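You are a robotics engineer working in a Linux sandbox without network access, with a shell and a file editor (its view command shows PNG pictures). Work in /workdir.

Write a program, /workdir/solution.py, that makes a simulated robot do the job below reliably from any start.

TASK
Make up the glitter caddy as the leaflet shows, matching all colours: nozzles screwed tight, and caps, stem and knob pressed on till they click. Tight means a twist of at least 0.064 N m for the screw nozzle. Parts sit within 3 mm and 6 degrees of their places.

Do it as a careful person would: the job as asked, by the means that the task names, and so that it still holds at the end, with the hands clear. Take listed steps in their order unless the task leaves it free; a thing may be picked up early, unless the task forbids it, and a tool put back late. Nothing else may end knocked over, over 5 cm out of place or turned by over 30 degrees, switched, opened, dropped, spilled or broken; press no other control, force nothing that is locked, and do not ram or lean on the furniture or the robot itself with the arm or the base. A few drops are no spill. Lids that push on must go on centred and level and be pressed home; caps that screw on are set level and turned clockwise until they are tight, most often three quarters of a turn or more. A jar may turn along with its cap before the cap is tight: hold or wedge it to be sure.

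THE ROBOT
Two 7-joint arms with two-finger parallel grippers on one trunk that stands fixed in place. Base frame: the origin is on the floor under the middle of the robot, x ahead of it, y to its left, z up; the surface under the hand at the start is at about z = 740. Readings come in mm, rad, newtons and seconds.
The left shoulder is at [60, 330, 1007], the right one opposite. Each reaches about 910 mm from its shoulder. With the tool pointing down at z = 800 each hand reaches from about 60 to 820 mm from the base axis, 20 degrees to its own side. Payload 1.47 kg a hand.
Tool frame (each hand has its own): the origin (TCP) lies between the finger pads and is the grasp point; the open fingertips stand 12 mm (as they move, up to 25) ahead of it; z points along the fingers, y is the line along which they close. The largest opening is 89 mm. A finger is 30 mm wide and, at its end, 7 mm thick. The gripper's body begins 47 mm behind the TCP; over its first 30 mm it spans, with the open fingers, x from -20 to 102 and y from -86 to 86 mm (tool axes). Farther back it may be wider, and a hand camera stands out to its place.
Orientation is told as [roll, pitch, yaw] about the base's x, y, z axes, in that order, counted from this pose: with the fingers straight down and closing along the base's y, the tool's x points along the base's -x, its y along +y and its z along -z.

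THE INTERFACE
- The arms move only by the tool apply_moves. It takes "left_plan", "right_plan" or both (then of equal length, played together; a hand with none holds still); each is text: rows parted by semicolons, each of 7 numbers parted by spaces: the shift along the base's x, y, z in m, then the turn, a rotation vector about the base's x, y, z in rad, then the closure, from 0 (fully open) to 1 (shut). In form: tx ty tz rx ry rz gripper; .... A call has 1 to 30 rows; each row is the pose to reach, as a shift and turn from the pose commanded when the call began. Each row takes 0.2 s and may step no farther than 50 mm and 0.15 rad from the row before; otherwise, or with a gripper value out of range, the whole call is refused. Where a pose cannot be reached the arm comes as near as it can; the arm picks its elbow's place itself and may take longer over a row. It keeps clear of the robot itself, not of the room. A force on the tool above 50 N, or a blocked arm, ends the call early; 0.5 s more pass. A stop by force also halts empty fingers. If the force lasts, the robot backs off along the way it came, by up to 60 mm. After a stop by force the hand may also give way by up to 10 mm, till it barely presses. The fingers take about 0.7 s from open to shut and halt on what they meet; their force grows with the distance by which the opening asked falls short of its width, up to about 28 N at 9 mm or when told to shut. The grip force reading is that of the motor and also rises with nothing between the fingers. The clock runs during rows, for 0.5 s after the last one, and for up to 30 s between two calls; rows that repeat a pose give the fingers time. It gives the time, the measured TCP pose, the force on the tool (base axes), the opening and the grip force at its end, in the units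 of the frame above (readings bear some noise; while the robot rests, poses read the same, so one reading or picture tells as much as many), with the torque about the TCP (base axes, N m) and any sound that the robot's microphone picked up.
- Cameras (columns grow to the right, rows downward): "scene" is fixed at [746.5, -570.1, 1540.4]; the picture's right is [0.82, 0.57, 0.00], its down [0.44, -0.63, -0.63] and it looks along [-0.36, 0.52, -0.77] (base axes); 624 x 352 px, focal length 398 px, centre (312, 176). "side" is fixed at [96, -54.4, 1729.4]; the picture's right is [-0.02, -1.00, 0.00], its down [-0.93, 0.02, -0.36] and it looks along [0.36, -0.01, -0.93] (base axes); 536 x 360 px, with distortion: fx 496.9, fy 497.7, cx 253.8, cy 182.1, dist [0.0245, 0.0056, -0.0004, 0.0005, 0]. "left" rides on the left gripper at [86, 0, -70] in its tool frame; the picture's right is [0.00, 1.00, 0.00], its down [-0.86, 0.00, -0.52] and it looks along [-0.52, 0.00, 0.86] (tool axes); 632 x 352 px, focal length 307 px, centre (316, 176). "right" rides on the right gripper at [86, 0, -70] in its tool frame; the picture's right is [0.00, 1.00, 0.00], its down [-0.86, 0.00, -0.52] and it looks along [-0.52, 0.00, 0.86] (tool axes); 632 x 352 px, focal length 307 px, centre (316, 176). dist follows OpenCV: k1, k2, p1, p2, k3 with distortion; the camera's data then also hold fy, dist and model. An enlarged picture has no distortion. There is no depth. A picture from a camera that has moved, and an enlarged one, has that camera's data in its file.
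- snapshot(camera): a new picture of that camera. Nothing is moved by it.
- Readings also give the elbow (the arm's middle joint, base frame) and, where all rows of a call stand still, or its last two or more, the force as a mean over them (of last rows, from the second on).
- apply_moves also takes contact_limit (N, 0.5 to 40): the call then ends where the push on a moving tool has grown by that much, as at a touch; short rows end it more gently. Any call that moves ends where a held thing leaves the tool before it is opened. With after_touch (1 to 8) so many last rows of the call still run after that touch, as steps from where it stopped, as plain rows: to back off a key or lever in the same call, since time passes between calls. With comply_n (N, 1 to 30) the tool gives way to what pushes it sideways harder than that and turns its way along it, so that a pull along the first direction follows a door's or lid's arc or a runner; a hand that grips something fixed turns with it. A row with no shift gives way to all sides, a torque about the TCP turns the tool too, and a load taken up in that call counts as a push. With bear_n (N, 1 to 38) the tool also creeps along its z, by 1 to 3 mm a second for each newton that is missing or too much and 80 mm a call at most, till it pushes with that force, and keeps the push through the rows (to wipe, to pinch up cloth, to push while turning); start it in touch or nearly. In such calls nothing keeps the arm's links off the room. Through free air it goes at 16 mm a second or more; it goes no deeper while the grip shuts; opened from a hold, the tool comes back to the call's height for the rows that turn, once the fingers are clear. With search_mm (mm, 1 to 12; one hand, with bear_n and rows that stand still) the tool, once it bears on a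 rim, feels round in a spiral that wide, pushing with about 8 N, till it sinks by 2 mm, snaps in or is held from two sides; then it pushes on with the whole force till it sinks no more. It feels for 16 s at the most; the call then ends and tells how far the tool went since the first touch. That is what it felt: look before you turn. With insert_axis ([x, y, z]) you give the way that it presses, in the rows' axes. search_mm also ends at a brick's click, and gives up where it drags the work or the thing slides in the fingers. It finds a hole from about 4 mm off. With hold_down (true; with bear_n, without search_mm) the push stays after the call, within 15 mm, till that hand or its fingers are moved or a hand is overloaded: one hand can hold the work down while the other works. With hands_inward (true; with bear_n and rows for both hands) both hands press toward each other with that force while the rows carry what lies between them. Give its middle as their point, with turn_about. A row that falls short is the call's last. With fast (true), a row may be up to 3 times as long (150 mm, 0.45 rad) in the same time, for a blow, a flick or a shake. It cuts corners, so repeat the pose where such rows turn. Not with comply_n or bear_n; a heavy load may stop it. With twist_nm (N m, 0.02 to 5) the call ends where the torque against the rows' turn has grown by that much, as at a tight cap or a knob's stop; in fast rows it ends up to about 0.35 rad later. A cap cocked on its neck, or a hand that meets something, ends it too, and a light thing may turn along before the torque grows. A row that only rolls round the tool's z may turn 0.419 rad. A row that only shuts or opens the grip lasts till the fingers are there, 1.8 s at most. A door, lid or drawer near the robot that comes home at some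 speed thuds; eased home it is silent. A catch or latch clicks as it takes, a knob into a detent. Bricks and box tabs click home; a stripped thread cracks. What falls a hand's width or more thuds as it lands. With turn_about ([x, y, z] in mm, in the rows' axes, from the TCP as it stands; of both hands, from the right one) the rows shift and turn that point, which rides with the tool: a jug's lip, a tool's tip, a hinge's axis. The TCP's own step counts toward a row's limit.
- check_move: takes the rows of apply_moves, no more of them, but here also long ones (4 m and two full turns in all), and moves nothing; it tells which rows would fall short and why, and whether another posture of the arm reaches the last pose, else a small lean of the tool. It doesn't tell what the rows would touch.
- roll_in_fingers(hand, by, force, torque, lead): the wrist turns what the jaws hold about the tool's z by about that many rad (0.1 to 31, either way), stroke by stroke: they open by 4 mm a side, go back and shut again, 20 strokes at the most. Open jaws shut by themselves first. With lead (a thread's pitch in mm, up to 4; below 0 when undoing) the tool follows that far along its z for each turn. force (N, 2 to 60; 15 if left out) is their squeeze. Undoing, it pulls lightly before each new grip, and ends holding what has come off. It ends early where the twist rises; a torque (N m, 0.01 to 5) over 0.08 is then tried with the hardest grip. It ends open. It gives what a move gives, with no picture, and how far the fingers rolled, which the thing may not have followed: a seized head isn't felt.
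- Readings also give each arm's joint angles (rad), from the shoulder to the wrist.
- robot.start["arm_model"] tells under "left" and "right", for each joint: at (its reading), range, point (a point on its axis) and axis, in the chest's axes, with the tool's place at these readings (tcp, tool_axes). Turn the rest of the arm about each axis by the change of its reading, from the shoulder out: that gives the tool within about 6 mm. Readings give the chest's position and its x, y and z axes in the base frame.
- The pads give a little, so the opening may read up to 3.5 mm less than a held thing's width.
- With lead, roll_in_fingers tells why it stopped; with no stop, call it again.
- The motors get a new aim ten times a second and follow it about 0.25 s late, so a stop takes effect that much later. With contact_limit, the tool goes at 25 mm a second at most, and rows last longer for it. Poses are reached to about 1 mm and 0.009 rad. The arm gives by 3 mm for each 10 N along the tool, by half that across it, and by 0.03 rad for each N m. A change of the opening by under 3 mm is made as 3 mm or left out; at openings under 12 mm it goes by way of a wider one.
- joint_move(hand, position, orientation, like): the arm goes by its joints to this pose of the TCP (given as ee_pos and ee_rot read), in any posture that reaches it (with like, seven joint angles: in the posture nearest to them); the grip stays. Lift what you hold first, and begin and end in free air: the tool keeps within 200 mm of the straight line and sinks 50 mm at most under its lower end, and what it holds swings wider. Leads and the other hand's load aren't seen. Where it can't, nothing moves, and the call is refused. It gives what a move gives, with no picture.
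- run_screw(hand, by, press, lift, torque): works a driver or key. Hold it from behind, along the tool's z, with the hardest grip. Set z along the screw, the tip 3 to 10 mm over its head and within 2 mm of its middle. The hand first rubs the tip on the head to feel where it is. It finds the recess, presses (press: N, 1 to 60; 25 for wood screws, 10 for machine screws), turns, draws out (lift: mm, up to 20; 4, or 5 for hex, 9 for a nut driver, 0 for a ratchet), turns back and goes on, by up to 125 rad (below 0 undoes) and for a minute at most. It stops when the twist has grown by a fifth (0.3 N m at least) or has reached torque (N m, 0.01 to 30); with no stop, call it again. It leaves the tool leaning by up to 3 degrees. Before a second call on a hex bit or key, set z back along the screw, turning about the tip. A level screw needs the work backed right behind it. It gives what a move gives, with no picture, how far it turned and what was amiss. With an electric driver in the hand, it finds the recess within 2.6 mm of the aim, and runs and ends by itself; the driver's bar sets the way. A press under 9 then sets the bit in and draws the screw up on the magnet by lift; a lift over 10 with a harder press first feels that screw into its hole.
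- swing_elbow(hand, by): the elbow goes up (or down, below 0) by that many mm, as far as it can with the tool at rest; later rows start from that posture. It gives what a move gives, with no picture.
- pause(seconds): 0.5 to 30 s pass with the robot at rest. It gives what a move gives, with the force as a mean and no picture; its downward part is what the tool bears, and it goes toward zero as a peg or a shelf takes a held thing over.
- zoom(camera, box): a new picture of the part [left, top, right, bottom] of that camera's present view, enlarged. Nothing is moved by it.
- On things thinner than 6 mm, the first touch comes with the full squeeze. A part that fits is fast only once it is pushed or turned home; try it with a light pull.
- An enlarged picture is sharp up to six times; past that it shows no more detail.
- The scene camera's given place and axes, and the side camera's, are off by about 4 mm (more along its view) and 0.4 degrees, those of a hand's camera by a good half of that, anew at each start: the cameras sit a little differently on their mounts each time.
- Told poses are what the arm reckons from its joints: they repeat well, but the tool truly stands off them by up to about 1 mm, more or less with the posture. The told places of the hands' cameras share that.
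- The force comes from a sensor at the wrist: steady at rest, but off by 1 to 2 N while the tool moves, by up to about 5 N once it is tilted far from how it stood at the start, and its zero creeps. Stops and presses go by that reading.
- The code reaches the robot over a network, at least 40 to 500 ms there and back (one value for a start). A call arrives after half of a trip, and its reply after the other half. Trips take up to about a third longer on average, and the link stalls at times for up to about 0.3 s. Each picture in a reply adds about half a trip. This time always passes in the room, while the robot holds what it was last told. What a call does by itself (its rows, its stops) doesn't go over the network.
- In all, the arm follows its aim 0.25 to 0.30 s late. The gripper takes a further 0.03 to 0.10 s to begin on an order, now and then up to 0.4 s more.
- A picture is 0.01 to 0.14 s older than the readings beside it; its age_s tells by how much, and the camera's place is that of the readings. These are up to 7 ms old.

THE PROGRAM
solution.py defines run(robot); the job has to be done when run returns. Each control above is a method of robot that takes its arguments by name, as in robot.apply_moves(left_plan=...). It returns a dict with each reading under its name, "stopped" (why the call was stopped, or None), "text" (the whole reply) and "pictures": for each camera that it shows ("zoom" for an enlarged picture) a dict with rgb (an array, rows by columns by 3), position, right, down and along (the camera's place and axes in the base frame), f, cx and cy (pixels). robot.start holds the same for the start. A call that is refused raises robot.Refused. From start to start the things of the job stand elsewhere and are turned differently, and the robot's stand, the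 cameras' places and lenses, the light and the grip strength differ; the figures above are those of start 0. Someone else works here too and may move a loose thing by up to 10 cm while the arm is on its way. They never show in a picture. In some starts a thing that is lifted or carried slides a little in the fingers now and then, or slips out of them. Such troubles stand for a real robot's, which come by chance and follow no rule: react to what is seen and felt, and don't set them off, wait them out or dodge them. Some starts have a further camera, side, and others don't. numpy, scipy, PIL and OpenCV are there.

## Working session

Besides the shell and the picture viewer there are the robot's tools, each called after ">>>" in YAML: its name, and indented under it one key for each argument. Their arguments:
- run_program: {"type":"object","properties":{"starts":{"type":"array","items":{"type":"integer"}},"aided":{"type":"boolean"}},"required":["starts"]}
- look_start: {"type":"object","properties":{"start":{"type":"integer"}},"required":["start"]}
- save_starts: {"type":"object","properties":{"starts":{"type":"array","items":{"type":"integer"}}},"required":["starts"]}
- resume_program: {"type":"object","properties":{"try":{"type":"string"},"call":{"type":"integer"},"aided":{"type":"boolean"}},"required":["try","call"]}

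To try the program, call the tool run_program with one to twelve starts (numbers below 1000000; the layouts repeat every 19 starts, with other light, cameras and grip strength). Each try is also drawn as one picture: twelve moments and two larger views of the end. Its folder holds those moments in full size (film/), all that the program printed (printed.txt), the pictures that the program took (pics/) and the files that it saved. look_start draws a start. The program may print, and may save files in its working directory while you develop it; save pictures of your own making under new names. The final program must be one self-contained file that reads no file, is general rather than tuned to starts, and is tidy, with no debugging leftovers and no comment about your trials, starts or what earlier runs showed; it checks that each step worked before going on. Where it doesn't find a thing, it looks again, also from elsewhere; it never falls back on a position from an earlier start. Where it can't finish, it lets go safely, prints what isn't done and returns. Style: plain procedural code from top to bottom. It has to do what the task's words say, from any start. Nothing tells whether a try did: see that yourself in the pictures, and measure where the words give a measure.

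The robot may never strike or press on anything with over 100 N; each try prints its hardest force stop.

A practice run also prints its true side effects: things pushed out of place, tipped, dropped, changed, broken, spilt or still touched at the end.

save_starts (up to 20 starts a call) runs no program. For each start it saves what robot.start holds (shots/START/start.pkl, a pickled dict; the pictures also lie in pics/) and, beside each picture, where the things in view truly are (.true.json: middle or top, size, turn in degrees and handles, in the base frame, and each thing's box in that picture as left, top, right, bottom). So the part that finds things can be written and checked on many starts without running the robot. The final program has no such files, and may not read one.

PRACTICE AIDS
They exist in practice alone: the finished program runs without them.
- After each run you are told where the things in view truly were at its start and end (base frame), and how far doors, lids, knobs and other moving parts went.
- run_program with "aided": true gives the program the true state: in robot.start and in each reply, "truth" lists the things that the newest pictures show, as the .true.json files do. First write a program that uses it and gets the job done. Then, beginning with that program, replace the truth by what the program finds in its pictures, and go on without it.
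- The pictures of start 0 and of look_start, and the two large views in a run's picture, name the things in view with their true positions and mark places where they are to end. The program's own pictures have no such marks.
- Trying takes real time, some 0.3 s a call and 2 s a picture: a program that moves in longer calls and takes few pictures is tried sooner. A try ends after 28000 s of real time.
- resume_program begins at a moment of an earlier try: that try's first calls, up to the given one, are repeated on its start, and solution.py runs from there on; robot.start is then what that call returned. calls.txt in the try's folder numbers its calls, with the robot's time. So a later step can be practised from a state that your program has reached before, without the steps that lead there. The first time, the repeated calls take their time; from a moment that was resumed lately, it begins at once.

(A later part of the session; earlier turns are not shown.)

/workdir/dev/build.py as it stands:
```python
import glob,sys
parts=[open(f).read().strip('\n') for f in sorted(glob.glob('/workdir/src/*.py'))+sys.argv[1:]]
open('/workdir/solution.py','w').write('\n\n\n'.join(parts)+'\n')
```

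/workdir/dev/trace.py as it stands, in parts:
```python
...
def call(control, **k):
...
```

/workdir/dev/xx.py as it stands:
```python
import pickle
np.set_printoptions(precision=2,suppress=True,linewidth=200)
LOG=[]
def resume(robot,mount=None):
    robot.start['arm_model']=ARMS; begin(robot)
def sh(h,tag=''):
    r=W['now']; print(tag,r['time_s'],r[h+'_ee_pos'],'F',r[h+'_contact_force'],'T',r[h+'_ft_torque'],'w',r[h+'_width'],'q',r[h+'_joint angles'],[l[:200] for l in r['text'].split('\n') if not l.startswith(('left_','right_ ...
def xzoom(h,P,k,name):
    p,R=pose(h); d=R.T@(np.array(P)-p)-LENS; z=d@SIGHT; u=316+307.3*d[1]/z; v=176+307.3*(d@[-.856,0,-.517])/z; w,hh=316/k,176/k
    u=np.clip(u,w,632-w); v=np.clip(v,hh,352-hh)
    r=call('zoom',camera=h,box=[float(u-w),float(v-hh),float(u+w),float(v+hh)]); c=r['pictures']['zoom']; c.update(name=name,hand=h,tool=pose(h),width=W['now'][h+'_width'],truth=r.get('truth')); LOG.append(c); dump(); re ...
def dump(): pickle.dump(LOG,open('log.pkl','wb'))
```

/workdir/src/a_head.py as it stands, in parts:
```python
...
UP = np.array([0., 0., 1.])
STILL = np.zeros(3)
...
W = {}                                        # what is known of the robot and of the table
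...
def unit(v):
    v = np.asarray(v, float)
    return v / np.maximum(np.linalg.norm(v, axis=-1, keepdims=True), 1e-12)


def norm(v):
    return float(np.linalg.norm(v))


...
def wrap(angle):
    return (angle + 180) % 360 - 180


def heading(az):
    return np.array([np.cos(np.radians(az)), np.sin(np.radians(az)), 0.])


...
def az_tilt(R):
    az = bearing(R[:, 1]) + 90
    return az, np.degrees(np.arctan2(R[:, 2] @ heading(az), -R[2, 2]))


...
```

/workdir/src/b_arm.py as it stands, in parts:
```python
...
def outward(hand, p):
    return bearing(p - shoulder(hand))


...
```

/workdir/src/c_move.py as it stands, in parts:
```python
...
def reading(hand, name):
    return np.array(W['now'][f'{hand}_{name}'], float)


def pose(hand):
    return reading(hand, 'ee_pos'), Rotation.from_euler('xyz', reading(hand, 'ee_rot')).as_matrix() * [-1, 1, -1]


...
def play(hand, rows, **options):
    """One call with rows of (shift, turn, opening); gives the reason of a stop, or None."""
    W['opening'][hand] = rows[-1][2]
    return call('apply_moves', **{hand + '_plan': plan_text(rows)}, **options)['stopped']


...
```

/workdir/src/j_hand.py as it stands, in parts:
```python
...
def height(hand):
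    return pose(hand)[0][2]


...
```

>>> resume_program:
  try: "015_start0"
  call: 34
  aided: true

```text
start 0: the program ran to its end; ended at 185 s after 77 calls; force stops 0; side effects: gel nozzle red is still touched; picture: runs/026_start0/film.png
truly, at the start (base frame, mm): cup caddy middle [491.0, -16.0, 762.0], turned -90.0 degrees; glitter bottle middle [594.0, 112.0, 777.0], turned -176.0 degrees; glitter bottle middle [639.0, -142.0, 761.0], turned -38.0 degrees; glitter bottle middle [586.0, -334.0, 777.0], turned -15.0 degrees; glitter bottle middle [596.0, 231.0, 777.0], turned -152.0 degrees; glitter bottle middle [548.0, 245.0, 777.0], turned 23.0 degrees; glitter bottle middle [391.0, -214.0, 777.0], turned 105.0 degrees; screw nozzle middle [442.0, 208.0, 756.0], turned 49.0 degrees; nozzle cap middle [466.0, -259.0, 753.0], turned 42.0 degrees; screw nozzle middle [542.0, -295.0, 756.0], turned 11.0 degrees; nozzle cap middle [481.0, 288.0, 753.0], turned -3.0 degrees; screw nozzle middle [267.0, -128.0, 755.0], turned -151.0 degrees; nozzle cap middle [416.0, -127.0, 753.0], turned 14.0 degrees; screw nozzle middle [396.0, -402.0, 750.0], turned 120.0 degrees; nozzle cap middle [444.0, -167.0, 753.0], turned -99.0 degrees; screw nozzle middle [357.0, -34.0, 756.0], turned 5.0 degrees
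truly, at the end (base frame, mm): cup caddy middle [492.0, -16.0, 762.0], turned -91.0 degrees; glitter bottle middle [541.0, -46.0, 791.0], turned 57.0 degrees; glitter bottle middle [639.0, -142.0, 761.0], turned -38.0 degrees; glitter bottle middle [586.0, -334.0, 777.0], turned -15.0 degrees; glitter bottle middle [596.0, 231.0, 777.0], turned -152.0 degrees; glitter bottle middle [548.0, 245.0, 777.0], turned 23.0 degrees; glitter bottle middle [391.0, -214.0, 777.0], turned 105.0 degrees; screw nozzle middle [545.0, -49.0, 827.0], turned 113.0 degrees; nozzle cap middle [466.0, -259.0, 753.0], turned 42.0 degrees; screw nozzle middle [542.0, -295.0, 756.0], turned 11.0 degrees; nozzle cap middle [481.0, 288.0, 753.0], turned -3.0 degrees; screw nozzle middle [267.0, -128.0, 755.0], turned -151.0 degrees; nozzle cap middle [416.0, -127.0, 753.0], turned 14.0 degrees; screw nozzle middle [396.0, -402.0, 750.0], turned 120.0 degrees; nozzle cap middle [444.0, -167.0, 753.0], turned -99.0 degrees; screw nozzle middle [357.0, -34.0, 756.0], turned 5.0 degrees
.6  4.3 11. ] Tz0.008 w 19.1  None
tw 157.2 [545.4 -49.2 837.3] az90.4 F [-4.8  4.  11. ] Tz-0.009 w 19.1  None
     [('glitter ', [541.0, -46.0, 791.0], 56.0, 7), ('screw no', [544.0, -49.0, 827.0], 79.0, 7)]
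tw 158.8 [545.4 -49.3 837.2] az88.3 F [-5.  4. 11.] Tz-0.012 w 19.1  None
tw 160.2 [545.3 -49.5 837.1] az85.8 F [-5.4  4.9 12.6] Tz-0.019 w 19.1  None
     [('glitter ', [541.0, -46.0, 791.0], 55.0, 7), ('screw no', [544.0, -50.0, 827.0], 76.0, 7)]
tw 161.8 [545.3 -49.6 837.1] az83.4 F [-5.4  4.6 12.5] Tz-0.012 w 19.1  None
tw 163.2 [545.3 -49.8 836.8] az81.1 F [-5.4  4.3 12.5] Tz-0.015 w 19.1  None
     [('glitter ', [541.0, -46.0, 791.0], 54.0, 7), ('screw no', [544.0, -50.0, 827.0], 73.0, 7)]
undo 164.8 [545.5 -49.7 836.8] az83.9 F [-6.5  4.3 13. ] Tz0.019 w 19.1  None
undo 166.3 [545.4 -49.7 836.8] az86.7 F [-5.3  4.8 12.4] Tz0.019 w 19.1  None
     [('glitter ', [541.0, -46.0, 791.0], 55.0, 7), ('screw no', [544.0, -50.0, 827.0], 78.0, 7)]
undo 167.9 [545.4 -49.7 836.8] az89.6 F [-5.2  4.6 12.5] Tz0.020 w 19.1  None
undo 169.3 [545.6 -49.6 836.8] az92.6 F [-4.5  4.2 10.9] Tz0.021 w 19.1  None
     [('glitter ', [541.0, -46.0, 791.0], 56.0, 7), ('screw no', [544.0, -50.0, 827.0], 84.0, 7)]
undo 170.9 [545.6 -49.6 836.8] az95.3 F [-4.6  4.2 10.8] Tz0.011 w 19.1  None
undo 172.3 [545.6 -49.5 836.8] az98.3 F [-4.1  2.8 12.1] Tz0.017 w 19.1  None
     [('glitter ', [541.0, -46.0, 791.0], 57.0, 7), ('screw no', [544.0, -49.0, 827.0], 90.0, 7)]
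undo 174.0 [545.7 -49.4 836.8] az101.0 F [-3.9  3.  11.9] Tz0.021 w 19.1  None
undo 175.4 [545.8 -49.6 836.8] az104.0 F [-4.7  4.2 10.8] Tz0.029 w 19.1  None
     [('glitter ', [541.0, -46.0, 791.0], 57.0, 7), ('screw no', [544.0, -49.0, 827.0], 96.0, 7)]
undo 177.0 [545.8 -49.7 836.8] az107.0 F [-5.1  4.4 11. ] Tz0.017 w 19.1  None
undo 178.4 [545.8 -49.5 836.8] az109.7 F [-3.9  2.7 11.7] Tz0.006 w 19.1  None
     [('glitter ', [541.0, -46.0, 791.0], 57.0, 7), ('screw no', [545.0, -49.0, 827.0], 102.0, 7)]
undo 180.1 [545.7 -49.6 836.7] az112.5 F [-3.1  2.4 10.3] Tz0.014 w 19.1  None
undo 181.5 [546.1 -49.5 836.9] az115.5 F [-4.3  3.5 12.2] Tz0.010 w 19.1  None
     [('glitter ', [541.0, -46.0, 791.0], 57.0, 7), ('screw no', [545.0, -49.0, 827.0], 107.0, 7)]
undo 183.1 [546.2 -49.5 836.9] az118.4 F [-3.5  3.1 11.4] Tz0.011 w 19.1  None
undo 184.5 [546.1 -49.5 836.9] az121.3 F [-3.1  2.5 10.7] Tz0.014 w 19.1  None
     [('glitter ', [541.0, -46.0, 791.0], 57.0, 7), ('screw no', [545.0, -49.0, 827.0], 113.0, 7)]
```

```bash
cd /workdir; head -48 runs/026_start0/printed.txt | cut -c1-200
```

```text
grip 64.8 [538.8 -44.7 837.2] az104.0 F [-0.2 -0.1  0.2] Tz-0.000 w 18.7  None
turn 68.1 [538.4 -44.5 836.3] az183.3 F [-0.6 -0.7  3.9] Tz-0.010 w 18.7  None
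regrip 4.90 72.7 [539.5 -44.2 837.7] az103.9 F [-0.1  0.3  0.2] Tz-0.010 w 18.7  None
     [('glitter ', [538.0, -44.0, 790.0], 91.0, 0), ('screw no', [539.0, -44.0, 835.0], 178.0, 0)]
turn 76.1 [538.2 -44.4 836.2] az183.0 F [-0.3  0.5  3.9] Tz-0.000 w 18.7  None
regrip 9.80 81.0 [539.6 -44.  838.1] az104.1 F [-0.2  0.4  0.6] Tz-0.000 w 19.1  None
     [('glitter ', [538.0, -44.0, 790.0], 71.0, 1), ('screw no', [539.0, -44.0, 834.0], -103.0, 1)]
turn 84.3 [538.5 -44.  836.7] az183.6 F [0.2 0.3 3.6] Tz0.001 w 19.1  None
regrip 14.70 89.8 [539.1 -43.8 837.9] az104.1 F [ 0.3 -0.3  1.7] Tz0.010 w 19.1  None
     [('glitter ', [538.0, -45.0, 790.0], 54.0, 1), ('screw no', [539.0, -44.0, 833.0], -24.0, 1)]
turn 93.2 [537.8 -44.2 836.2] az183.1 F [-0.4  0.5  6.4] Tz-0.010 w 19.1  None
regrip 19.60 97.8 [538.9 -43.8 836.8] az104.1 F [-0.1  0.2 -0.1] Tz-0.000 w 19.1  None
     [('glitter ', [538.0, -44.0, 790.0], 52.0, 1), ('screw no', [538.0, -44.0, 832.0], 55.0, 1)]
turn 101.6 [538.3 -43.6 835. ] az183.6 F [-0.5 -0.6  3.3] Tz-0.000 w 19.1  None
regrip 24.50 106.5 [539.  -43.6 836.4] az103.9 F [-0.2  0.4  0. ] Tz0.000 w 18.7  None
     [('glitter ', [538.0, -45.0, 790.0], 9.0, 0), ('screw no', [539.0, -45.0, 830.0], 135.0, 0)]
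turn 109.8 [537.7 -44.  835. ] az182.9 F [-0.9  0.1  3.8] Tz-0.010 w 18.7  None
regrip 29.40 114.5 [538.9 -43.8 836.7] az104.2 F [-0.2  0.4  0. ] Tz-0.000 w 19.1  None
     [('glitter ', [538.0, -44.0, 790.0], -7.0, 0), ('screw no', [538.0, -44.0, 829.0], -146.0, 0)]
turn 117.9 [538.3 -43.6 835.1] az183.7 F [ 0.1 -0.2  3.7] Tz-0.011 w 19.1  None
regrip 34.29 122.5 [539.2 -43.8 837.2] az103.5 F [0.1 0.5 1.5] Tz-0.000 w 19.1  None
     [('glitter ', [538.0, -45.0, 790.0], -33.0, 1), ('screw no', [539.0, -45.0, 828.0], -67.0, 1)]
turn 127.2 [537.9 -44.1 835.7] az182.8 F [-0.4  1.3  4.6] Tz0.010 w 19.1  None
regrip 39.20 131.8 [538.6 -44.2 836.3] az104.0 F [0.1 0.1 0.2] Tz0.000 w 19.1  None
     [('glitter ', [538.0, -45.0, 790.0], -38.0, 0), ('screw no', [538.0, -45.0, 826.0], 12.0, 1)]
turn 137.2 [537.7 -44.  836.2] az183.4 F [-0.1  0.   5.3] Tz-0.010 w 19.1  None
regrip 44.10 141.8 [538.4 -43.9 836.7] az103.9 F [-0.3  0.2  0.6] Tz0.000 w 19.1  None
     [('glitter ', [538.0, -45.0, 790.0], 62.0, 0), ('screw no', [538.0, -45.0, 826.0], 91.0, 0)]
bear 143.2 [539.2 -44.1 836.8] az103.8 F [-4.6  3.9 11.5] Tz0.049 w 19.1  None
wedge 144.5 [542.4 -47.  837.4] az103.8 F [-5.   4.3 11.8] Tz0.033 w 19.1  None
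wedge 145.7 [543.9 -47.6 837.6] az103.8 F [-4.8  3.4 11.3] Tz0.027 w 19.1  None
wedge 146.9 [544.4 -48.  837.5] az103.8 F [-4.9  4.5 11.4] Tz0.039 w 19.1  None
wedge 148.2 [545.  -48.5 837.6] az103.7 F [-7.   6.6 12.4] Tz0.057 w 19.1  None
tw 149.6 [545.2 -48.3 837.4] az101.8 F [-6.4  5.6 11.9] Tz0.054 w 19.1  None
tw 151.1 [545.5 -48.3 837.4] az99.6 F [-5.7  5.1 11.7] Tz0.043 w 19.1  None
     [('glitter ', [541.0, -46.0, 791.0], 58.0, 7), ('screw no', [544.0, -49.0, 827.0], 88.0, 7)]
tw 152.7 [545.5 -48.6 837.4] az97.5 F [-6.2  5.5 11.5] Tz0.037 w 19.1  None
tw 154.1 [545.5 -48.9 837.3] az95.0 F [-6.2  5.7 11.7] Tz0.025 w 19.1  None
     [('glitter ', [541.0, -46.0, 791.0], 57.0, 7), ('screw no', [544.0, -49.0, 827.0], 83.0, 7)]
tw 155.7 [545.5 -49.1 837.3] az92.6 F [-4.6  4.3 11. ] Tz0.008 w 19.1  None
tw 157.2 [545.4 -49.2 837.3] az90.4 F [-4.8  4.  11. ] Tz-0.009 w 19.1  None
     [('glitter ', [541.0, -46.0, 791.0], 56.0, 7), ('screw no', [544.0, -49.0, 827.0], 79.0, 7)]
tw 158.8 [545.4 -49.3 837.2] az88.3 F [-5.  4. 11.] Tz-0.012 w 19.1  None
tw 160.2 [545.3 -49.5 837.1] az85.8 F [-5.4  4.9 12.6] Tz-0.019 w 19.1  None
     [('glitter ', [541.0, -46.0, 791.0], 55.0, 7), ('screw no', [544.0, -50.0, 827.0], 76.0, 7)]
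tw 161.8 [545.3 -49.6 837.1] az83.4 F [-5.4  4.6 12.5] Tz-0.012 w 19.1  None
tw 163.2 [545.3 -49.8 836.8] az81.1 F [-5.4  4.3 12.5] Tz-0.015 w 19.1  None
     [('glitter ', [541.0, -46.0, 791.0], 54.0, 7), ('screw no', [544.0, -50.0, 827.0], 73.0, 7)]
```

```bash
cd /workdir; for r in 010 011 012 013 014; do echo == $r; cut -c1-190 runs/${r}_start0/printed.txt | tail -34; done
```

```text
== 010
back 181.4 [539.3, -43.2, 841.7] F [0.0, 0.5, 0.4] T [-0.07, -0.01, 0.0] w 28.5 0.0 q7 2.288 []
regrip 183.7 [539.0, -44.0, 841.8] F [-0.1, 0.4, 0.0] T [-0.07, 0.01, -0.01] w 19.1 28.4 q7 2.653 []
turn0.0 185.1 [540.8, -44.0, 841.1] F [-3.1, 4.3, 14.2] T [0.06, 0.08, 0.01] w 19.1 27.8 q7 1.916 []
     [([540.0, -45.0, 790.0], 89.0, 0), ([540.0, -45.0, 827.0], -52.0, 0)]
turn0.1 186.5 [541.1, -44.1, 840.7] F [-1.8, 2.9, 13.6] T [0.03, 0.03, 0.0] w 19.1 28.5 q7 1.178 []
     [([540.0, -45.0, 790.0], 89.0, 0), ([540.0, -45.0, 827.0], -98.0, 0)]
turn0.2 188.0 [541.1, -44.8, 840.4] F [-3.2, 3.3, 15.0] T [0.05, 0.02, -0.01] w 19.1 27.7 q7 0.436 []
     [([540.0, -45.0, 790.0], 88.0, 0), ([540.0, -45.0, 827.0], -144.0, 0)]
turn0.3 189.4 [540.7, -45.3, 840.2] F [-3.2, 3.5, 15.0] T [0.0, 0.07, 0.01] w 19.1 27.4 q7 -0.293 []
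     [([540.0, -45.0, 790.0], 88.0, 0), ([540.0, -45.0, 826.0], 170.0, 0)]
turn0.4 191.3 [540.4, -45.1, 839.9] F [-0.3, 0.3, 0.5] T [-0.03, -0.01, 0.0] w 19.1 28.1 q7 -1.025 ['stopped in row 4 (left hand): the torque grew by the amount asked; the commanded pose is 
     [([540.0, -45.0, 790.0], 86.0, 0), ([540.0, -45.0, 826.0], 125.0, 0)]
more0 192.6 [540.8, -45.6, 839.9] F [-6.2, 6.1, 16.4] T [0.18, 0.22, 0.03] w 19.1 27.6 q7 -1.063 []
     [([540.0, -45.0, 790.0], 84.0, 1), ([541.0, -46.0, 826.0], 123.0, 1)]
more1 193.8 [541.0, -46.1, 839.9] F [-6.0, 5.6, 15.0] T [0.15, 0.21, 0.04] w 19.1 28.0 q7 -1.108 []
     [([540.0, -45.0, 790.0], 84.0, 1), ([541.0, -46.0, 826.0], 120.0, 1)]
more2 195.1 [541.0, -46.1, 839.8] F [-5.6, 5.0, 15.8] T [0.15, 0.22, 0.05] w 19.5 27.3 q7 -1.159 []
     [([540.0, -45.0, 790.0], 83.0, 1), ([541.0, -46.0, 826.0], 117.0, 1)]
more3 196.3 [540.8, -46.3, 839.8] F [-5.1, 4.9, 16.1] T [0.11, 0.19, 0.06] w 19.5 28.0 q7 -1.203 []
     [([540.0, -45.0, 790.0], 83.0, 1), ([541.0, -46.0, 826.0], 114.0, 1)]
== 011
right_joint angles: [1.293, -0.756, -0.702, 2.124, -0.461, 1.637, -2.431]
right_elbow: [45.9, -505.0, 1247.9]
left joints allow a turn about the tool's z of: [2.094, -4.887]
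chest position: [-0.6, 0.1, 1007.0]
chest axes: [[1.0, 0.0, 0.0004], [0.0, 1.0, -0.0001], [-0.0004, 0.0001, 1.0]]
[0.11, 0.19, 0.06]
more0 197.6 [540.6, -46.2, 839.6] F [-6.4, 5.9, 16.3] T [0.15, 0.2, 0.09] w 19.5 27.6 q7 -1.295 []
     [([541.0, -46.0, 790.0], 81.0, 1), ([541.0, -46.0, 826.0], 108.0, 1)]
more1 198.8 [540.8, -46.2, 839.5] F [-5.0, 5.0, 15.4] T [0.14, 0.18, 0.07] w 19.5 27.6 q7 -1.388 []
     [([541.0, -45.0, 790.0], 79.0, 2), ([541.0, -46.0, 826.0], 104.0, 2)]
more2 200.0 [540.8, -45.9, 839.4] F [-5.3, 4.9, 15.2] T [0.15, 0.21, 0.05] w 19.5 27.9 q7 -1.478 []
     [([541.0, -45.0, 790.0], 74.0, 2), ([541.0, -46.0, 826.0], 98.0, 2)]
more3 201.3 [540.9, -45.8, 839.2] F [-4.8, 4.6, 13.9] T [0.14, 0.14, 0.03] w 19.5 28.0 q7 -1.574 []
     [([541.0, -45.0, 790.0], 71.0, 2), ([541.0, -46.0, 826.0], 95.0, 2)]
more4 202.5 [541.1, -45.8, 838.9] F [-4.8, 4.4, 14.4] T [0.17, 0.15, 0.04] w 19.5 28.1 q7 -1.665 []
     [([541.0, -45.0, 790.0], 68.0, 2), ([542.0, -46.0, 826.0], 92.0, 2)]
more5 203.8 [541.1, -46.2, 838.3] F [-4.3, 4.2, 14.2] T [0.14, 0.14, 0.03] w 19.1 28.1 q7 -1.761 []
     [([541.0, -46.0, 790.0], 66.0, 1), ([541.0, -46.0, 826.0], 90.0, 1)]
more6 205.0 [541.3, -45.8, 837.6] F [-4.7, 4.6, 14.0] T [0.15, 0.13, 0.04] w 19.1 28.0 q7 -1.848 []
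     [([541.0, -46.0, 790.0], 64.0, 1), ([541.0, -46.0, 826.0], 89.0, 1)]
more7 206.2 [541.3, -45.7, 837.2] F [-5.7, 5.4, 15.3] T [0.17, 0.2, 0.07] w 19.1 28.2 q7 -1.944 []
     [([541.0, -46.0, 790.0], 61.0, 1), ([541.0, -46.0, 826.0], 85.0, 1)]
more8 207.5 [541.4, -45.6, 837.1] F [-5.2, 6.0, 15.2] T [0.25, 0.16, 0.06] w 19.1 28.1 q7 -2.033 []
     [([541.0, -46.0, 790.0], 56.0, 1), ([541.0, -46.0, 826.0], 81.0, 1)]
more9 208.7 [541.4, -45.4, 837.0] F [-5.4, 5.7, 14.9] T [0.21, 0.15, 0.05] w 19.1 27.9 q7 -2.128 []
     [([541.0, -45.0, 790.0], 51.0, 1), ([542.0, -46.0, 826.0], 75.0, 1)]
more10 209.9 [541.6, -45.7, 837.0] F [-4.0, 4.5, 13.6] T [0.13, 0.09, 0.03] w 19.1 27.8 q7 -2.22 []
     [([541.0, -46.0, 790.0], 45.0, 1), ([542.0, -46.0, 826.0], 69.0, 1)]
more11 211.2 [541.4, -45.9, 837.0] F [-4.1, 4.7, 14.5] T [0.13, 0.09, 0.03] w 19.1 27.8 q7 -2.309 []
     [([541.0, -46.0, 790.0], 40.0, 1), ([542.0, -46.0, 826.0], 64.0, 1)]
more12 212.4 [541.5, -45.6, 836.9] F [-4.1, 4.7, 15.2] T [0.15, 0.11, 0.04] w 19.1 27.8 q7 -2.405 []
     [([541.0, -46.0, 790.0], 34.0, 1), ([542.0, -46.0, 826.0], 58.0, 1)]
more13 213.7 [541.9, -45.7, 837.0] F [-3.6, 5.1, 14.4] T [0.2, 0.1, 0.04] w 19.1 28.5 q7 -2.498 []
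     [([541.0, -46.0, 790.0], 28.0, 1), ([542.0, -46.0, 826.0], 53.0, 1)]
== 012
more0 192.6 [540.9, -46.4, 838.2] F [-8.1, 7.6, 21.5] T [0.17, 0.26, -0.01] w 19.5 28.1 q7 -1.11 []
     [([540.0, -45.0, 790.0], 84.0, 1), ([541.0, -46.0, 826.0], 121.0, 1)]
more1 193.8 [540.6, -46.9, 834.2] F [-8.6, 7.1, 21.7] T [0.21, 0.34, -0.01] w 19.5 28.0 q7 -1.203 []
     [([541.0, -45.0, 790.0], 84.0, 2), ([541.0, -46.0, 826.0], 121.0, 1)]
more2 195.1 [540.4, -47.3, 832.6] F [-10.6, 7.8, 25.2] T [0.24, 0.39, 0.08] w 19.1 28.0 q7 -1.285 []
     [([541.0, -45.0, 790.0], 84.0, 1), ([541.0, -46.0, 826.0], 120.0, 1)]
more3 196.3 [539.7, -47.1, 832.1] F [-10.5, 8.2, 24.9] T [0.2, 0.39, 0.13] w 19.1 27.8 q7 -1.381 []
     [([541.0, -45.0, 789.0], 83.0, 1), ([541.0, -46.0, 826.0], 119.0, 1)]
more4 197.6 [539.8, -47.0, 831.9] F [-11.7, 8.4, 26.1] T [0.21, 0.35, 0.14] w 18.7 28.5 q7 -1.475 []
     [([541.0, -45.0, 789.0], 82.0, 0), ([541.0, -46.0, 826.0], 114.0, 0)]
more5 198.8 [540.2, -46.9, 831.8] F [-10.5, 7.9, 24.3] T [0.22, 0.3, 0.16] w 18.7 27.7 q7 -1.564 []
     [([542.0, -46.0, 789.0], 80.0, 0), ([542.0, -46.0, 826.0], 109.0, 0)]
more6 200.0 [540.4, -46.9, 831.8] F [-10.8, 8.7, 25.9] T [0.24, 0.34, 0.17] w 18.7 28.2 q7 -1.655 []
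     [([542.0, -46.0, 789.0], 77.0, 0), ([542.0, -46.0, 826.0], 104.0, 0)]
more7 201.3 [540.6, -46.6, 831.7] F [-10.5, 8.9, 25.8] T [0.27, 0.31, 0.15] w 19.1 28.7 q7 -1.749 []
     [([543.0, -46.0, 789.0], 74.0, 0), ([543.0, -46.0, 826.0], 98.0, 0)]
more8 202.5 [540.9, -46.4, 831.7] F [-9.8, 8.2, 24.4] T [0.35, 0.18, 0.16] w 19.1 28.3 q7 -1.84 []
     [([543.0, -46.0, 789.0], 69.0, 0), ([543.0, -46.0, 826.0], 93.0, 0)]
more9 203.8 [540.9, -46.7, 831.6] F [-9.6, 7.7, 24.5] T [0.34, 0.18, 0.18] w 19.1 27.9 q7 -1.93 []
     [([543.0, -46.0, 789.0], 63.0, 0), ([543.0, -46.0, 826.0], 87.0, 0)]
more10 205.0 [541.0, -46.6, 831.6] F [-10.2, 8.9, 25.9] T [0.35, 0.12, 0.15] w 19.1 27.9 q7 -2.026 []
     [([543.0, -47.0, 789.0], 58.0, 0), ([543.0, -47.0, 826.0], 82.0, 0)]
more11 206.2 [541.1, -46.2, 831.6] F [-9.6, 9.0, 26.2] T [0.34, 0.17, 0.13] w 19.1 28.0 q7 -2.115 []
     [([544.0, -46.0, 789.0], 52.0, 0), ([544.0, -46.0, 826.0], 76.0, 0)]
more12 207.5 [541.5, -46.2, 831.8] F [-9.2, 9.2, 26.1] T [0.33, 0.13, 0.1] w 19.1 27.9 q7 -2.211 []
     [([544.0, -46.0, 789.0], 46.0, 0), ([544.0, -47.0, 826.0], 70.0, 0)]
more13 208.7 [541.6, -46.4, 831.8] F [-8.5, 8.4, 24.8] T [0.32, 0.14, 0.15] w 19.1 27.5 q7 -2.302 []
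     [([544.0, -47.0, 789.0], 41.0, 0), ([544.0, -47.0, 826.0], 65.0, 0)]
== 013
bear [540.5 -45.5 839.8] F [ -2.892   5.955 -12.054] T [-0.218 -0.02   0.   ] w 19.1 None [] 
       [([492.0, -17.0, 762.0], -90.0, 0), ([540.0, -45.0, 790.0], 86.0, 1), ([540.0, -45.0, 826.0], 125.0, 1)]
tilt [539.5 -45.4 839.7] F [ -1.996   2.365 -10.014] T [-0.18   0.031  0.009] w 19.5 None [] 
       [([492.0, -17.0, 762.0], -90.0, 0), ([540.0, -45.0, 790.0], 86.0, 0), ([540.0, -45.0, 826.0], 125.0, 1)]
more0 [539.6 -45.3 839.6] F [-1.124  2.842 -9.837] T [-0.18   0.037 -0.032] w 19.5 None [] 
       [([492.0, -17.0, 762.0], -90.0, 0), ([540.0, -45.0, 790.0], 83.0, 0), ([540.0, -45.0, 826.0], 119.0, 0)]
more1 [539.4 -45.4 839.5] F [ -1.521   3.107 -11.154] T [-0.221  0.057 -0.022] w 19.5 None [] 
       [([492.0, -17.0, 762.0], -90.0, 0), ([540.0, -45.0, 789.0], 78.0, 0), ([540.0, -45.0, 826.0], 114.0, 0)]
more2 [539.4 -45.3 839.4] F [-0.754  3.104 -9.942] T [-0.158  0.002 -0.028] w 19.5 None [] 
       [([492.0, -17.0, 762.0], -90.0, 0), ([540.0, -45.0, 789.0], 73.0, 0), ([540.0, -45.0, 826.0], 108.0, 0)]
tilt [537.  -44.6 839.6] F [-1.023  0.518 -8.652] T [-0.095 -0.03   0.004] w 19.5 None [] 
       [([492.0, -17.0, 762.0], -90.0, 0), ([539.0, -45.0, 790.0], 73.0, 1), ([538.0, -45.0, 826.0], 108.0, 2)]
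more0 [537.2 -44.7 839.5] F [-0.887  0.589 -8.348] T [-0.091 -0.012  0.004] w 19.5 None [] 
       [([492.0, -17.0, 762.0], -90.0, 0), ([539.0, -45.0, 790.0], 67.0, 1), ([539.0, -45.0, 826.0], 102.0, 1)]
more1 [537.1 -45.  839.4] F [ -1.145   1.291 -10.587] T [-0.162  0.013 -0.004] w 19.5 None [] 
       [([492.0, -17.0, 762.0], -90.0, 0), ([539.0, -46.0, 790.0], 62.0, 1), ([539.0, -46.0, 826.0], 97.0, 1)]
more2 [538.  -44.7 839.1] F [-0.237  0.572 -9.863] T [-0.133  0.024 -0.016] w 19.5 None [] 
       [([492.0, -17.0, 762.0], -90.0, 0), ([540.0, -46.0, 790.0], 56.0, 0), ([539.0, -45.0, 826.0], 91.0, 0)]
tilt [535.9 -44.3 839.3] F [-1.091  0.744 -9.661] T [-0.14   0.02   0.007] w 19.5 None [] 
       [([492.0, -17.0, 762.0], -90.0, 0), ([539.0, -45.0, 790.0], 56.0, 2), ([538.0, -45.0, 826.0], 91.0, 2)]
more0 [536.3 -44.5 839.2] F [-0.541  0.324 -9.647] T [-0.086  0.006 -0.004] w 19.5 None [] 
       [([492.0, -17.0, 762.0], -90.0, 0), ([539.0, -46.0, 790.0], 50.0, 1), ([538.0, -45.0, 826.0], 85.0, 1)]
more1 [536.1 -44.5 839.2] F [-1.657 -0.811 -8.86 ] T [-0.055 -0.07   0.01 ] w 19.5 None [] 
       [([492.0, -17.0, 762.0], -90.0, 0), ([539.0, -46.0, 790.0], 44.0, 1), ([538.0, -45.0, 826.0], 79.0, 1)]
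more2 [536.3 -44.5 839. ] F [-0.492  0.081 -9.824] T [-0.093  0.02  -0.003] w 19.5 None [] 
       [([492.0, -17.0, 762.0], -90.0, 0), ([539.0, -46.0, 790.0], 38.0, 1), ([538.0, -45.0, 826.0], 73.0, 1)]
tilt [534.8 -43.7 839.1] F [-1.691  0.012 -9.507] T [-0.03   0.     0.013] w 19.5 None [] 
       [([492.0, -17.0, 762.0], -90.0, 0), ([538.0, -45.0, 790.0], 38.0, 2), ([537.0, -45.0, 826.0], 73.0, 2)]
more0 [534.6 -43.9 839.1] F [-1.658 -0.325 -8.665] T [-0.023 -0.037 -0.004] w 19.5 None [] 
       [([492.0, -17.0, 762.0], -90.0, 0), ([538.0, -45.0, 790.0], 33.0, 2), ([537.0, -45.0, 826.0], 68.0, 2)]
more1 [535.1 -44.2 838.9] F [-1.934 -0.394 -9.324] T [ 0.017 -0.048  0.001] w 19.5 None [] 
       [([492.0, -17.0, 762.0], -90.0, 0), ([538.0, -46.0, 790.0], 27.0, 1), ([538.0, -45.0, 826.0], 62.0, 1)]
more2 [535.1 -44.1 838.7] F [ -1.964   0.242 -10.253] T [-0.046 -0.072  0.01 ] w 19.5 None [] 
       [([492.0, -17.0, 762.0], -90.0, 0), ([539.0, -46.0, 790.0], 21.0, 1), ([538.0, -45.0, 826.0], 56.0, 1)]
== 014
bear [540.5 -45.5 839.8] F [-4.5, 4.4, 12.1] T [-0.218 -0.02  -0.01 ] w 19.1  [([492.0, -17.0, 762.0], -90.0, 0), ([540.0, -45.0, 790.0], 86.0, 1), ([540.0, -45.0, 826.0], 125.0, 1)]
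tilt [541.2 -46.2 840. ] F [-4.1, 4.4, 10.9] T [-0.184 -0.043  0.001] w 19.1  [([492.0, -17.0, 762.0], -90.0, 0), ([540.0, -45.0, 790.0], 86.0, 1), ([541.0, -46.0, 826.0], 125.0, 1)]
tilt [542.4 -47.1 840.3] F [-5.6, 5.4, 12.3] T [-0.263 -0.089  0.001] w 19.1  [([492.0, -17.0, 762.0], -90.0, 0), ([541.0, -45.0, 790.0], 86.0, 3), ([542.0, -47.0, 827.0], 125.0, 3)]
tw0.07 [541.9 -47.5 840.3] F [-0.8, 0.6, 1.2] T [0.043 0.059 0.011] w 19.1 stopped in row 3 (left hand):  [([492.0, -17.0, 762.0], -90.0, 0), ([540.0, -46.0, 790.0], 87.0, 3), ([541.0, -47.0
    [542.1 -47.8 839.8] F [-5.2, 5.0, 13.6] T [-0.22  -0.047  0.002] w 19.1  [([492.0, -17.0, 762.0], -90.0, 0), ([541.0, -46.0, 790.0], 87.0, 3), ([542.0, -48.0, 827.0], 124.0, 3)]
tw0.08 [541.9 -47.6 839.8] F [-0.1, 0.4, 0.3] T [0.032 0.073 0.001] w 19.5 stopped in row 3 (left hand):  [([492.0, -17.0, 762.0], -90.0, 0), ([541.0, -46.0, 790.0], 85.0, 3), ([542.0, -47.0
    [542.1 -47.8 839.8] F [-4.3, 4.4, 11.6] T [-0.215  0.007 -0.008] w 19.5  [([492.0, -17.0, 762.0], -90.0, 0), ([541.0, -46.0, 790.0], 85.0, 3), ([542.0, -48.0, 827.0], 121.0, 3)]
tw0.09 [541.9 -47.6 839.8] F [-0.8, 0.6, 1.2] T [0.018 0.014 0.   ] w 19.5 stopped in row 3 (left hand):  [([492.0, -17.0, 762.0], -90.0, 0), ([541.0, -46.0, 790.0], 86.0, 3), ([542.0, -47.0
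    [542.1 -47.9 839.7] F [-4.9, 4.9, 13.2] T [-0.281 -0.03  -0.008] w 19.5  [([492.0, -17.0, 762.0], -90.0, 0), ([541.0, -46.0, 790.0], 86.0, 3), ([542.0, -48.0, 827.0], 118.0, 3)]
tw0.1 [541.9 -48.  839.8] F [-0.6, 0.4, 1.5] T [-0.012  0.04   0.011] w 19.5 stopped in row 3 (left hand):  [([492.0, -17.0, 762.0], -90.0, 0), ([541.0, -46.0, 790.0], 85.0, 4), ([542.0, -48
    [542.2 -48.3 839.8] F [-4.0, 4.2, 11.8] T [-0.268  0.007  0.003] w 19.5  [([492.0, -17.0, 762.0], -90.0, 0), ([541.0, -46.0, 790.0], 85.0, 4), ([542.0, -48.0, 827.0], 116.0, 4)]
tw0.11 [541.9 -48.3 840.1] F [-0.4, 0.4, 1.2] T [-0.016  0.032  0.001] w 19.5 stopped in row 3 (left hand):  [([492.0, -17.0, 762.0], -90.0, 0), ([541.0, -46.0, 790.0], 86.0, 4), ([542.0, -4
    [542.1 -48.6 840.1] F [-4.0, 4.2, 11.6] T [-0.242 -0.001 -0.007] w 19.5  [([492.0, -17.0, 762.0], -90.0, 0), ([541.0, -46.0, 790.0], 86.0, 4), ([542.0, -48.0, 827.0], 115.0, 4)]
tw0.12 [542.1 -48.9 839.9] F [-5.0, 3.9, 11.7] T [-0.245  0.092 -0.116] w 19.5  [([492.0, -17.0, 762.0], -90.0, 0), ([541.0, -46.0, 790.0], 72.0, 4), ([542.0, -49.0, 827.0], 97.0, 4)]
    [542.2 -49.2 839.9] F [-4.5, 3.7, 11.5] T [-0.25   0.098 -0.026] w 19.5  [([492.0, -18.0, 762.0], -90.0, 0), ([541.0, -47.0, 790.0], 72.0, 4), ([542.0, -49.0, 827.0], 97.0, 4)]
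tw0.14 [542.3 -48.7 839.8] F [-3.2, 3.5, 9.9] T [-0.181  0.063 -0.038] w 19.5  [([493.0, -18.0, 762.0], -90.0, 0), ([541.0, -46.0, 790.0], 55.0, 4), ([542.0, -49.0, 827.0], 79.0, 4)]
    [542.3 -49.  839.8] F [-3.2, 3.7, 10.2] T [-0.204  0.042 -0.039] w 19.5  [([493.0, -18.0, 762.0], -90.0, 0), ([541.0, -47.0, 790.0], 55.0, 4), ([542.0, -49.0, 827.0], 79.0, 4)]
tw0.16 [542.4 -48.4 839.7] F [-2.5, 3.9, 10.4] T [-0.134  0.037 -0.05 ] w 19.5  [([493.0, -18.0, 762.0], -90.0, 0), ([541.0, -47.0, 790.0], 37.0, 4), ([542.0, -49.0, 827.0], 61.0, 4)]
    [542.4 -48.6 839.7] F [-2.3, 3.8, 10.6] T [-0.135  0.047 -0.04 ] w 19.5  [([493.0, -18.0, 762.0], -90.0, 0), ([541.0, -47.0, 790.0], 37.0, 4), ([542.0, -49.0, 827.0], 61.0, 4)]
```

```bash
cd /workdir; grep -n "14[0-4]\.[0-9] s" runs/026_start0/calls.txt; cat > dev/e17.py <<'E'
def tr(P,d=25):
    T=[t for t in W['now'].get('truth',[]) if norm(np.array(t['centre'][:2])-P[:2])<d]
    C=[(t['centre'][:2],t['yaw']) for t in W['now'].get('truth',[]) if 'caddy' in t['name']]
    return ('rel %.0f'%wrap(T[1]['yaw']-T[0]['yaw']),T[0]['yaw'],T[0]['tilt'],T[0]['centre'],C) if len(T)==2 else T
def s2(h,tag):
    r=W['now']; print(tag,r['time_s'],pose(h)[0],'az%.1f'%az_tilt(pose(h)[1])[0],'F',reading(h,'contact_force'),'T',np.round(1000*reading(h,'ft_torque')@pose(h)[1]),'w',r[h+'_width'],(r['stopped'] or '')[:40],r.get('heard') or '',end=' ',flush=True)
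def run(robot):
    resume(robot); h='left'; W['wall']=-690; W['opening'][h]=0
    N=np.array([539.2,-44.5,810.5]); p=N+27.5*UP
    def look(): xzoom(h,N,1,'x'); print(tr(N))
    call('pause',seconds=1); s2(h,'rest'); print(); print(W['now']['text'][:1500])
    play(h,[(STILL,STILL,0)]*3,bear_n=11); s2(h,'bear'); print()
    play(h,[(STILL,STILL,0)]*3,bear_n=11,hold_down=True); s2(h,'bear'); print()
    call('pause',seconds=1); s2(h,'rest'); look()
    away=heading(outward(h,p))
    def tilt(n):
        play(h,[(.3*n*away,np.cross(UP,away)*np.radians(.8*n),0)]*3,bear_n=11,turn_about=[0,0,768-height(h)]); s2(h,'wedge'); print()
    tilt(4)
    for k in range(7):
        if -reading(h,'contact_force')@away>7: break
        tilt(1)
    for k in range(12):
        z=pose(h)[1][:,2]
        play(h,[(STILL,z*.04*j,0) for j in (1,2,3)],bear_n=11); s2(h,'tw'); look()
        if -reading(h,'contact_force')@away<6.5: tilt(1)
E
python dev/build.py dev/arms.py dev/xx.py dev/e17.py
```

```text
69:69 141.8 s apply_moves
70:70 141.9 s zoom
71:71 143.2 s apply_moves
72:72 144.5 s apply_moves
```

>>> resume_program:
  try: "026_start0"
  call: 70
  aided: true

```text
start 0: the program ran to its end; ended at 177 s after 39 calls; force stops 0; side effects: gel nozzle red is still touched; picture: runs/027_start0/film.png
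truly, at the start (base frame, mm): cup caddy middle [491.0, -16.0, 762.0], turned -90.0 degrees; glitter bottle middle [594.0, 112.0, 777.0], turned -176.0 degrees; glitter bottle middle [639.0, -142.0, 761.0], turned -38.0 degrees; glitter bottle middle [586.0, -334.0, 777.0], turned -15.0 degrees; glitter bottle middle [596.0, 231.0, 777.0], turned -152.0 degrees; glitter bottle middle [548.0, 245.0, 777.0], turned 23.0 degrees; glitter bottle middle [391.0, -214.0, 777.0], turned 105.0 degrees; screw nozzle middle [442.0, 208.0, 756.0], turned 49.0 degrees; nozzle cap middle [466.0, -259.0, 753.0], turned 42.0 degrees; screw nozzle middle [542.0, -295.0, 756.0], turned 11.0 degrees; nozzle cap middle [481.0, 288.0, 753.0], turned -3.0 degrees; screw nozzle middle [267.0, -128.0, 755.0], turned -151.0 degrees; nozzle cap middle [416.0, -127.0, 753.0], turned 14.0 degrees; screw nozzle middle [396.0, -402.0, 750.0], turned 120.0 degrees; nozzle cap middle [444.0, -167.0, 753.0], turned -99.0 degrees; screw nozzle middle [357.0, -34.0, 756.0], turned 5.0 degrees
truly, at the end (base frame, mm): cup caddy middle [513.0, -3.0, 762.0], turned -110.0 degrees; glitter bottle middle [550.0, -47.0, 791.0], turned 16.0 degrees; glitter bottle middle [639.0, -142.0, 761.0], turned -38.0 degrees; glitter bottle middle [586.0, -334.0, 777.0], turned -15.0 degrees; glitter bottle middle [596.0, 231.0, 777.0], turned -152.0 degrees; glitter bottle middle [548.0, 245.0, 777.0], turned 23.0 degrees; glitter bottle middle [391.0, -214.0, 777.0], turned 105.0 degrees; screw nozzle middle [552.0, -51.0, 827.0], turned 25.0 degrees; nozzle cap middle [466.0, -259.0, 753.0], turned 42.0 degrees; screw nozzle middle [542.0, -295.0, 756.0], turned 11.0 degrees; screw nozzle middle [267.0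, -128.0, 755.0], turned -151.0 degrees; nozzle cap middle [416.0, -127.0, 753.0], turned 14.0 degrees; screw nozzle middle [396.0, -402.0, 750.0], turned 120.0 degrees; nozzle cap middle [444.0, -167.0, 753.0], turned -99.0 degrees; screw nozzle middle [357.0, -34.0, 756.0], turned 5.0 degrees; nozzle cap middle [488.0, -332.0, 753.0], turned 40.0 degrees
3.8 F [-4.7  4.3 11.2] T [112.  -1.  37.] w 19.1   
wedge 152.8 [544.9 -48.  837.3] az103.8 F [-6.8  5.4 12.3] T [154.  32.  59.] w 19.1   
tw 154.0 [545.8 -48.8 837.3] az97.4 F [-3.9  4.3 11.3] T [121.  94. -29.] w 19.1   ('rel 26', 59.0, 7, [541.0, -46.0, 791.0], [([493.0, -16.0], -91.0)])
wedge 155.4 [546.3 -49.  837.2] az97.3 F [-6.2  6.2 12.2] T [72. 35. 73.] w 19.1   
tw 156.8 [546.4 -49.4 837.1] az90.5 F [-5.8  5.2 10.7] T [154. -24. -48.] w 19.1   ('rel 24', 57.0, 7, [541.0, -46.0, 791.0], [([493.0, -16.0], -91.0)])
tw 158.2 [546.3 -49.9 836.8] az83.5 F [-5.   4.  11.4] T [176.   4. -62.] w 19.1   ('rel 20', 57.0, 7, [541.0, -46.0, 791.0], [([493.0, -16.0], -91.0)])
wedge 159.6 [546.4 -50.3 836.8] az83.5 F [-6.5  5.7 12.4] T [69. 17. 53.] w 19.1   
tw 160.8 [547.  -51.5 836.4] az76.8 F [-6.1  4.3 10.5] T [106. -13. -73.] w 19.1   ('rel 19', 55.0, 7, [542.0, -47.0, 791.0], [([494.0, -15.0], -92.0)])
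tw 162.2 [546.9 -51.4 836.3] az70.0 F [-6.7  3.8 11.9] T [ 104.   23. -120.] w 19.1   ('rel 14', 54.0, 7, [542.0, -47.0, 791.0], [([494.0, -15.0], -92.0)])
tw 163.6 [546.8 -51.5 836.3] az62.9 F [-5.7  3.9 11.3] T [105.  61. -76.] w 19.1   ('rel 8', 53.0, 7, [542.0, -47.0, 791.0], [([494.0, -15.0], -93.0)])
tw 165.0 [547.4 -51.2 836.2] az56.0 F [-6.4  4.3 11.7] T [  34.   -0. -111.] w 19.1   ('rel 9', 48.0, 7, [543.0, -46.0, 791.0], [([496.0, -13.0], -95.0)])
tw 166.4 [548.2 -50.8 836.2] az49.2 F [-4.8  4.8 12.6] T [  72.  -51. -115.] w 19.1   ('rel 8', 43.0, 6, [545.0, -46.0, 791.0], [([499.0, -12.0], -97.0)])
tw 167.8 [548.3 -50.4 836.2] az42.2 F [-0.9  3.4  9.8] T [ 78.  14. -33.] w 19.1   ('rel 8', 37.0, 6, [545.0, -46.0, 791.0], [([500.0, -11.0], -98.0)])
wedge 169.2 [549.  -50.9 836.3] az42.2 F [-5.   6.6 13.6] T [-6. 10. 19.] w 19.1   
tw 170.4 [550.6 -50.  836. ] az35.5 F [-2.8  5.3 11.8] T [-22.   4. -50.] w 19.1   ('rel 8', 30.0, 6, [547.0, -46.0, 791.0], [([504.0, -8.0], -102.0)])
wedge 171.8 [551.4 -50.8 836.2] az35.0 F [-3.7  6.7 12.7] T [-61.  21.  20.] w 19.1   
tw 173.1 [552.2 -50.8 835.9] az28.5 F [-1.8  5.8 12.3] T [  31.   85. -115.] w 19.1   ('rel 8', 23.0, 7, [549.0, -46.0, 791.0], [([508.0, -5.0], -106.0)])
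wedge 174.5 [552.9 -51.6 836.2] az28.0 F [-2.9  7.  12.5] T [-35.   7.  21.] w 19.1   
tw 175.7 [553.3 -51.9 835.9] az21.4 F [-1.2  5.9 12.5] T [  42.  100. -129.] w 19.1   ('rel 8', 17.0, 7, [550.0, -47.0, 791.0], [([513.0, -3.0], -110.0)])
wedge 177.1 [553.3 -52.2 835.4] az21.4 F [-2.2  6.2 12. ] T [-102.   33.  -16.] w 19.1
```

```bash
cd /workdir; cut -c1-220 runs/027_start0/printed.txt
```

```text
rest 143.6 [538.4 -43.9 836.9] az103.9 F [-0.1  0.2  0.8] T [  7. -70.   0.] w 19.1   
time_s: 143.6
left_ee_pos: [538.4, -43.9, 836.9]
left_ee_rot: [-0.002, -0.005, -1.328]
left_contact_force: [-0.1, 0.2, 0.8]
left_mean force: [-0.17, 0.15, 0.75]
left_ft_torque: [-0.07, -0.01, 0.0]
left_width: 19.1
left_finger_force: 28.3
left_joint angles: [0.658, 0.593, 0.005, 1.602, 0.003, 0.944, 2.473]
left_elbow: [224.0, 203.0, 1221.1]
right_ee_pos: [330.0, -480.0, 1100.3]
right_ee_rot: [0.0, 0.0, 3.14]
right_contact_force: [0.2, -0.1, 0.3]
right_mean force: [0.11, -0.2, 0.26]
right_ft_torque: [0.02, 0.03, 0.0]
right_width: 88.9
right_finger_force: 0.1
right_joint angles: [-0.518, -0.564, 0.007, 2.173, 0.003, 1.534, -0.51]
right_elbow: [-36.9, -273.9, 1283.0]
chest position: [-0.2, 0.0, 1007.0]
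chest axes: [[1.0, 0.0, 0.0], [0.0, 1.0, 0.0], [0.0, 0.0, 1.0]]
bear 144.8 [539.1 -44.1 836.8] az103.8 F [-4.5  3.9 11.5] T [153.  89.  49.] w 19.1   
bear 146.1 [539.3 -44.2 836.8] az103.8 F [-3.8  3.6 11. ] T [136.  33.  39.] w 19.1   
rest 147.7 [539.5 -44.2 836.8] az103.9 F [-3.7  3.6 11.3] T [109.  58.  29.] w 19.1   ('rel 29', 62.0, 0, [539.0, -45.0, 790.0], [([491.0, -17.0], -90.0)])
wedge 149.1 [543.  -46.7 837.5] az103.9 F [-4.8  4.1 11.4] T [186. 119.  23.] w 19.1   
wedge 150.3 [543.9 -47.8 837.5] az103.8 F [-4.6  3.8 11.2] T [179. 106.  15.] w 19.1   
wedge 151.6 [544.  -48.  837.5] az103.8 F [-4.7  4.3 11.2] T [112.  -1.  37.] w 19.1   
wedge 152.8 [544.9 -48.  837.3] az103.8 F [-6.8  5.4 12.3] T [154.  32.  59.] w 19.1   
tw 154.0 [545.8 -48.8 837.3] az97.4 F [-3.9  4.3 11.3] T [121.  94. -29.] w 19.1   ('rel 26', 59.0, 7, [541.0, -46.0, 791.0], [([493.0, -16.0], -91.0)])
wedge 155.4 [546.3 -49.  837.2] az97.3 F [-6.2  6.2 12.2] T [72. 35. 73.] w 19.1   
tw 156.8 [546.4 -49.4 837.1] az90.5 F [-5.8  5.2 10.7] T [154. -24. -48.] w 19.1   ('rel 24', 57.0, 7, [541.0, -46.0, 791.0], [([493.0, -16.0], -91.0)])
tw 158.2 [546.3 -49.9 836.8] az83.5 F [-5.   4.  11.4] T [176.   4. -62.] w 19.1   ('rel 20', 57.0, 7, [541.0, -46.0, 791.0], [([493.0, -16.0], -91.0)])
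wedge 159.6 [546.4 -50.3 836.8] az83.5 F [-6.5  5.7 12.4] T [69. 17. 53.] w 19.1   
tw 160.8 [547.  -51.5 836.4] az76.8 F [-6.1  4.3 10.5] T [106. -13. -73.] w 19.1   ('rel 19', 55.0, 7, [542.0, -47.0, 791.0], [([494.0, -15.0], -92.0)])
tw 162.2 [546.9 -51.4 836.3] az70.0 F [-6.7  3.8 11.9] T [ 104.   23. -120.] w 19.1   ('rel 14', 54.0, 7, [542.0, -47.0, 791.0], [([494.0, -15.0], -92.0)])
tw 163.6 [546.8 -51.5 836.3] az62.9 F [-5.7  3.9 11.3] T [105.  61. -76.] w 19.1   ('rel 8', 53.0, 7, [542.0, -47.0, 791.0], [([494.0, -15.0], -93.0)])
tw 165.0 [547.4 -51.2 836.2] az56.0 F [-6.4  4.3 11.7] T [  34.   -0. -111.] w 19.1   ('rel 9', 48.0, 7, [543.0, -46.0, 791.0], [([496.0, -13.0], -95.0)])
tw 166.4 [548.2 -50.8 836.2] az49.2 F [-4.8  4.8 12.6] T [  72.  -51. -115.] w 19.1   ('rel 8', 43.0, 6, [545.0, -46.0, 791.0], [([499.0, -12.0], -97.0)])
tw 167.8 [548.3 -50.4 836.2] az42.2 F [-0.9  3.4  9.8] T [ 78.  14. -33.] w 19.1   ('rel 8', 37.0, 6, [545.0, -46.0, 791.0], [([500.0, -11.0], -98.0)])
wedge 169.2 [549.  -50.9 836.3] az42.2 F [-5.   6.6 13.6] T [-6. 10. 19.] w 19.1   
tw 170.4 [550.6 -50.  836. ] az35.5 F [-2.8  5.3 11.8] T [-22.   4. -50.] w 19.1   ('rel 8', 30.0, 6, [547.0, -46.0, 791.0], [([504.0, -8.0], -102.0)])
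wedge 171.8 [551.4 -50.8 836.2] az35.0 F [-3.7  6.7 12.7] T [-61.  21.  20.] w 19.1   
tw 173.1 [552.2 -50.8 835.9] az28.5 F [-1.8  5.8 12.3] T [  31.   85. -115.] w 19.1   ('rel 8', 23.0, 7, [549.0, -46.0, 791.0], [([508.0, -5.0], -106.0)])
wedge 174.5 [552.9 -51.6 836.2] az28.0 F [-2.9  7.  12.5] T [-35.   7.  21.] w 19.1   
tw 175.7 [553.3 -51.9 835.9] az21.4 F [-1.2  5.9 12.5] T [  42.  100. -129.] w 19.1   ('rel 8', 17.0, 7, [550.0, -47.0, 791.0], [([513.0, -3.0], -110.0)])
wedge 177.1 [553.3 -52.2 835.4] az21.4 F [-2.2  6.2 12. ] T [-102.   33.  -16.] w 19.1   
```

```bash
cd /workdir; python - <<'E'
s=open('dev/e17.py').read()
a=s.index('def run(robot)')
s=s[:a]+'''def run(robot):
    resume(robot); h='left'; W['wall']=-690; W['opening'][h]=0
    N=np.array([539.2,-44.5,810.5]); p=N+27.5*UP; B=13
    def look(): xzoom(h,N,1,'x'); print(tr(N))
    inward=unit(np.array([491.3,-16.7,810.5])-N); out=heading(outward(h,p))
    def lean(shift):
        w=np.cross(UP,shift)/70
        play(h,[(shift*k/2,w*k/2*.8,0) for k in (1,2,2)],bear_n=B); s2(h,'lean'); look()
    def wedge(force):
        for k in range(6):
            e=(reading(h,'contact_force')+force*inward)*[1,1,0]
            if norm(e)<1.8: break
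            lean(unit(e)*min(norm(e)*.3,1.6))
    lean(4.5*inward-1.5*out)
    wedge(8)
    for k in range(9):
        z=pose(h)[1][:,2]
        play(h,[(STILL,z*.04*j,0) for j in (1,2,3)],bear_n=B); s2(h,'tw'); look()
        if -reading(h,'contact_force')@inward<5.5: wedge(8)
'''
open('dev/e18.py','w').write(s)
E
python dev/build.py dev/arms.py dev/xx.py dev/e18.py
```

```text
(no output)
```

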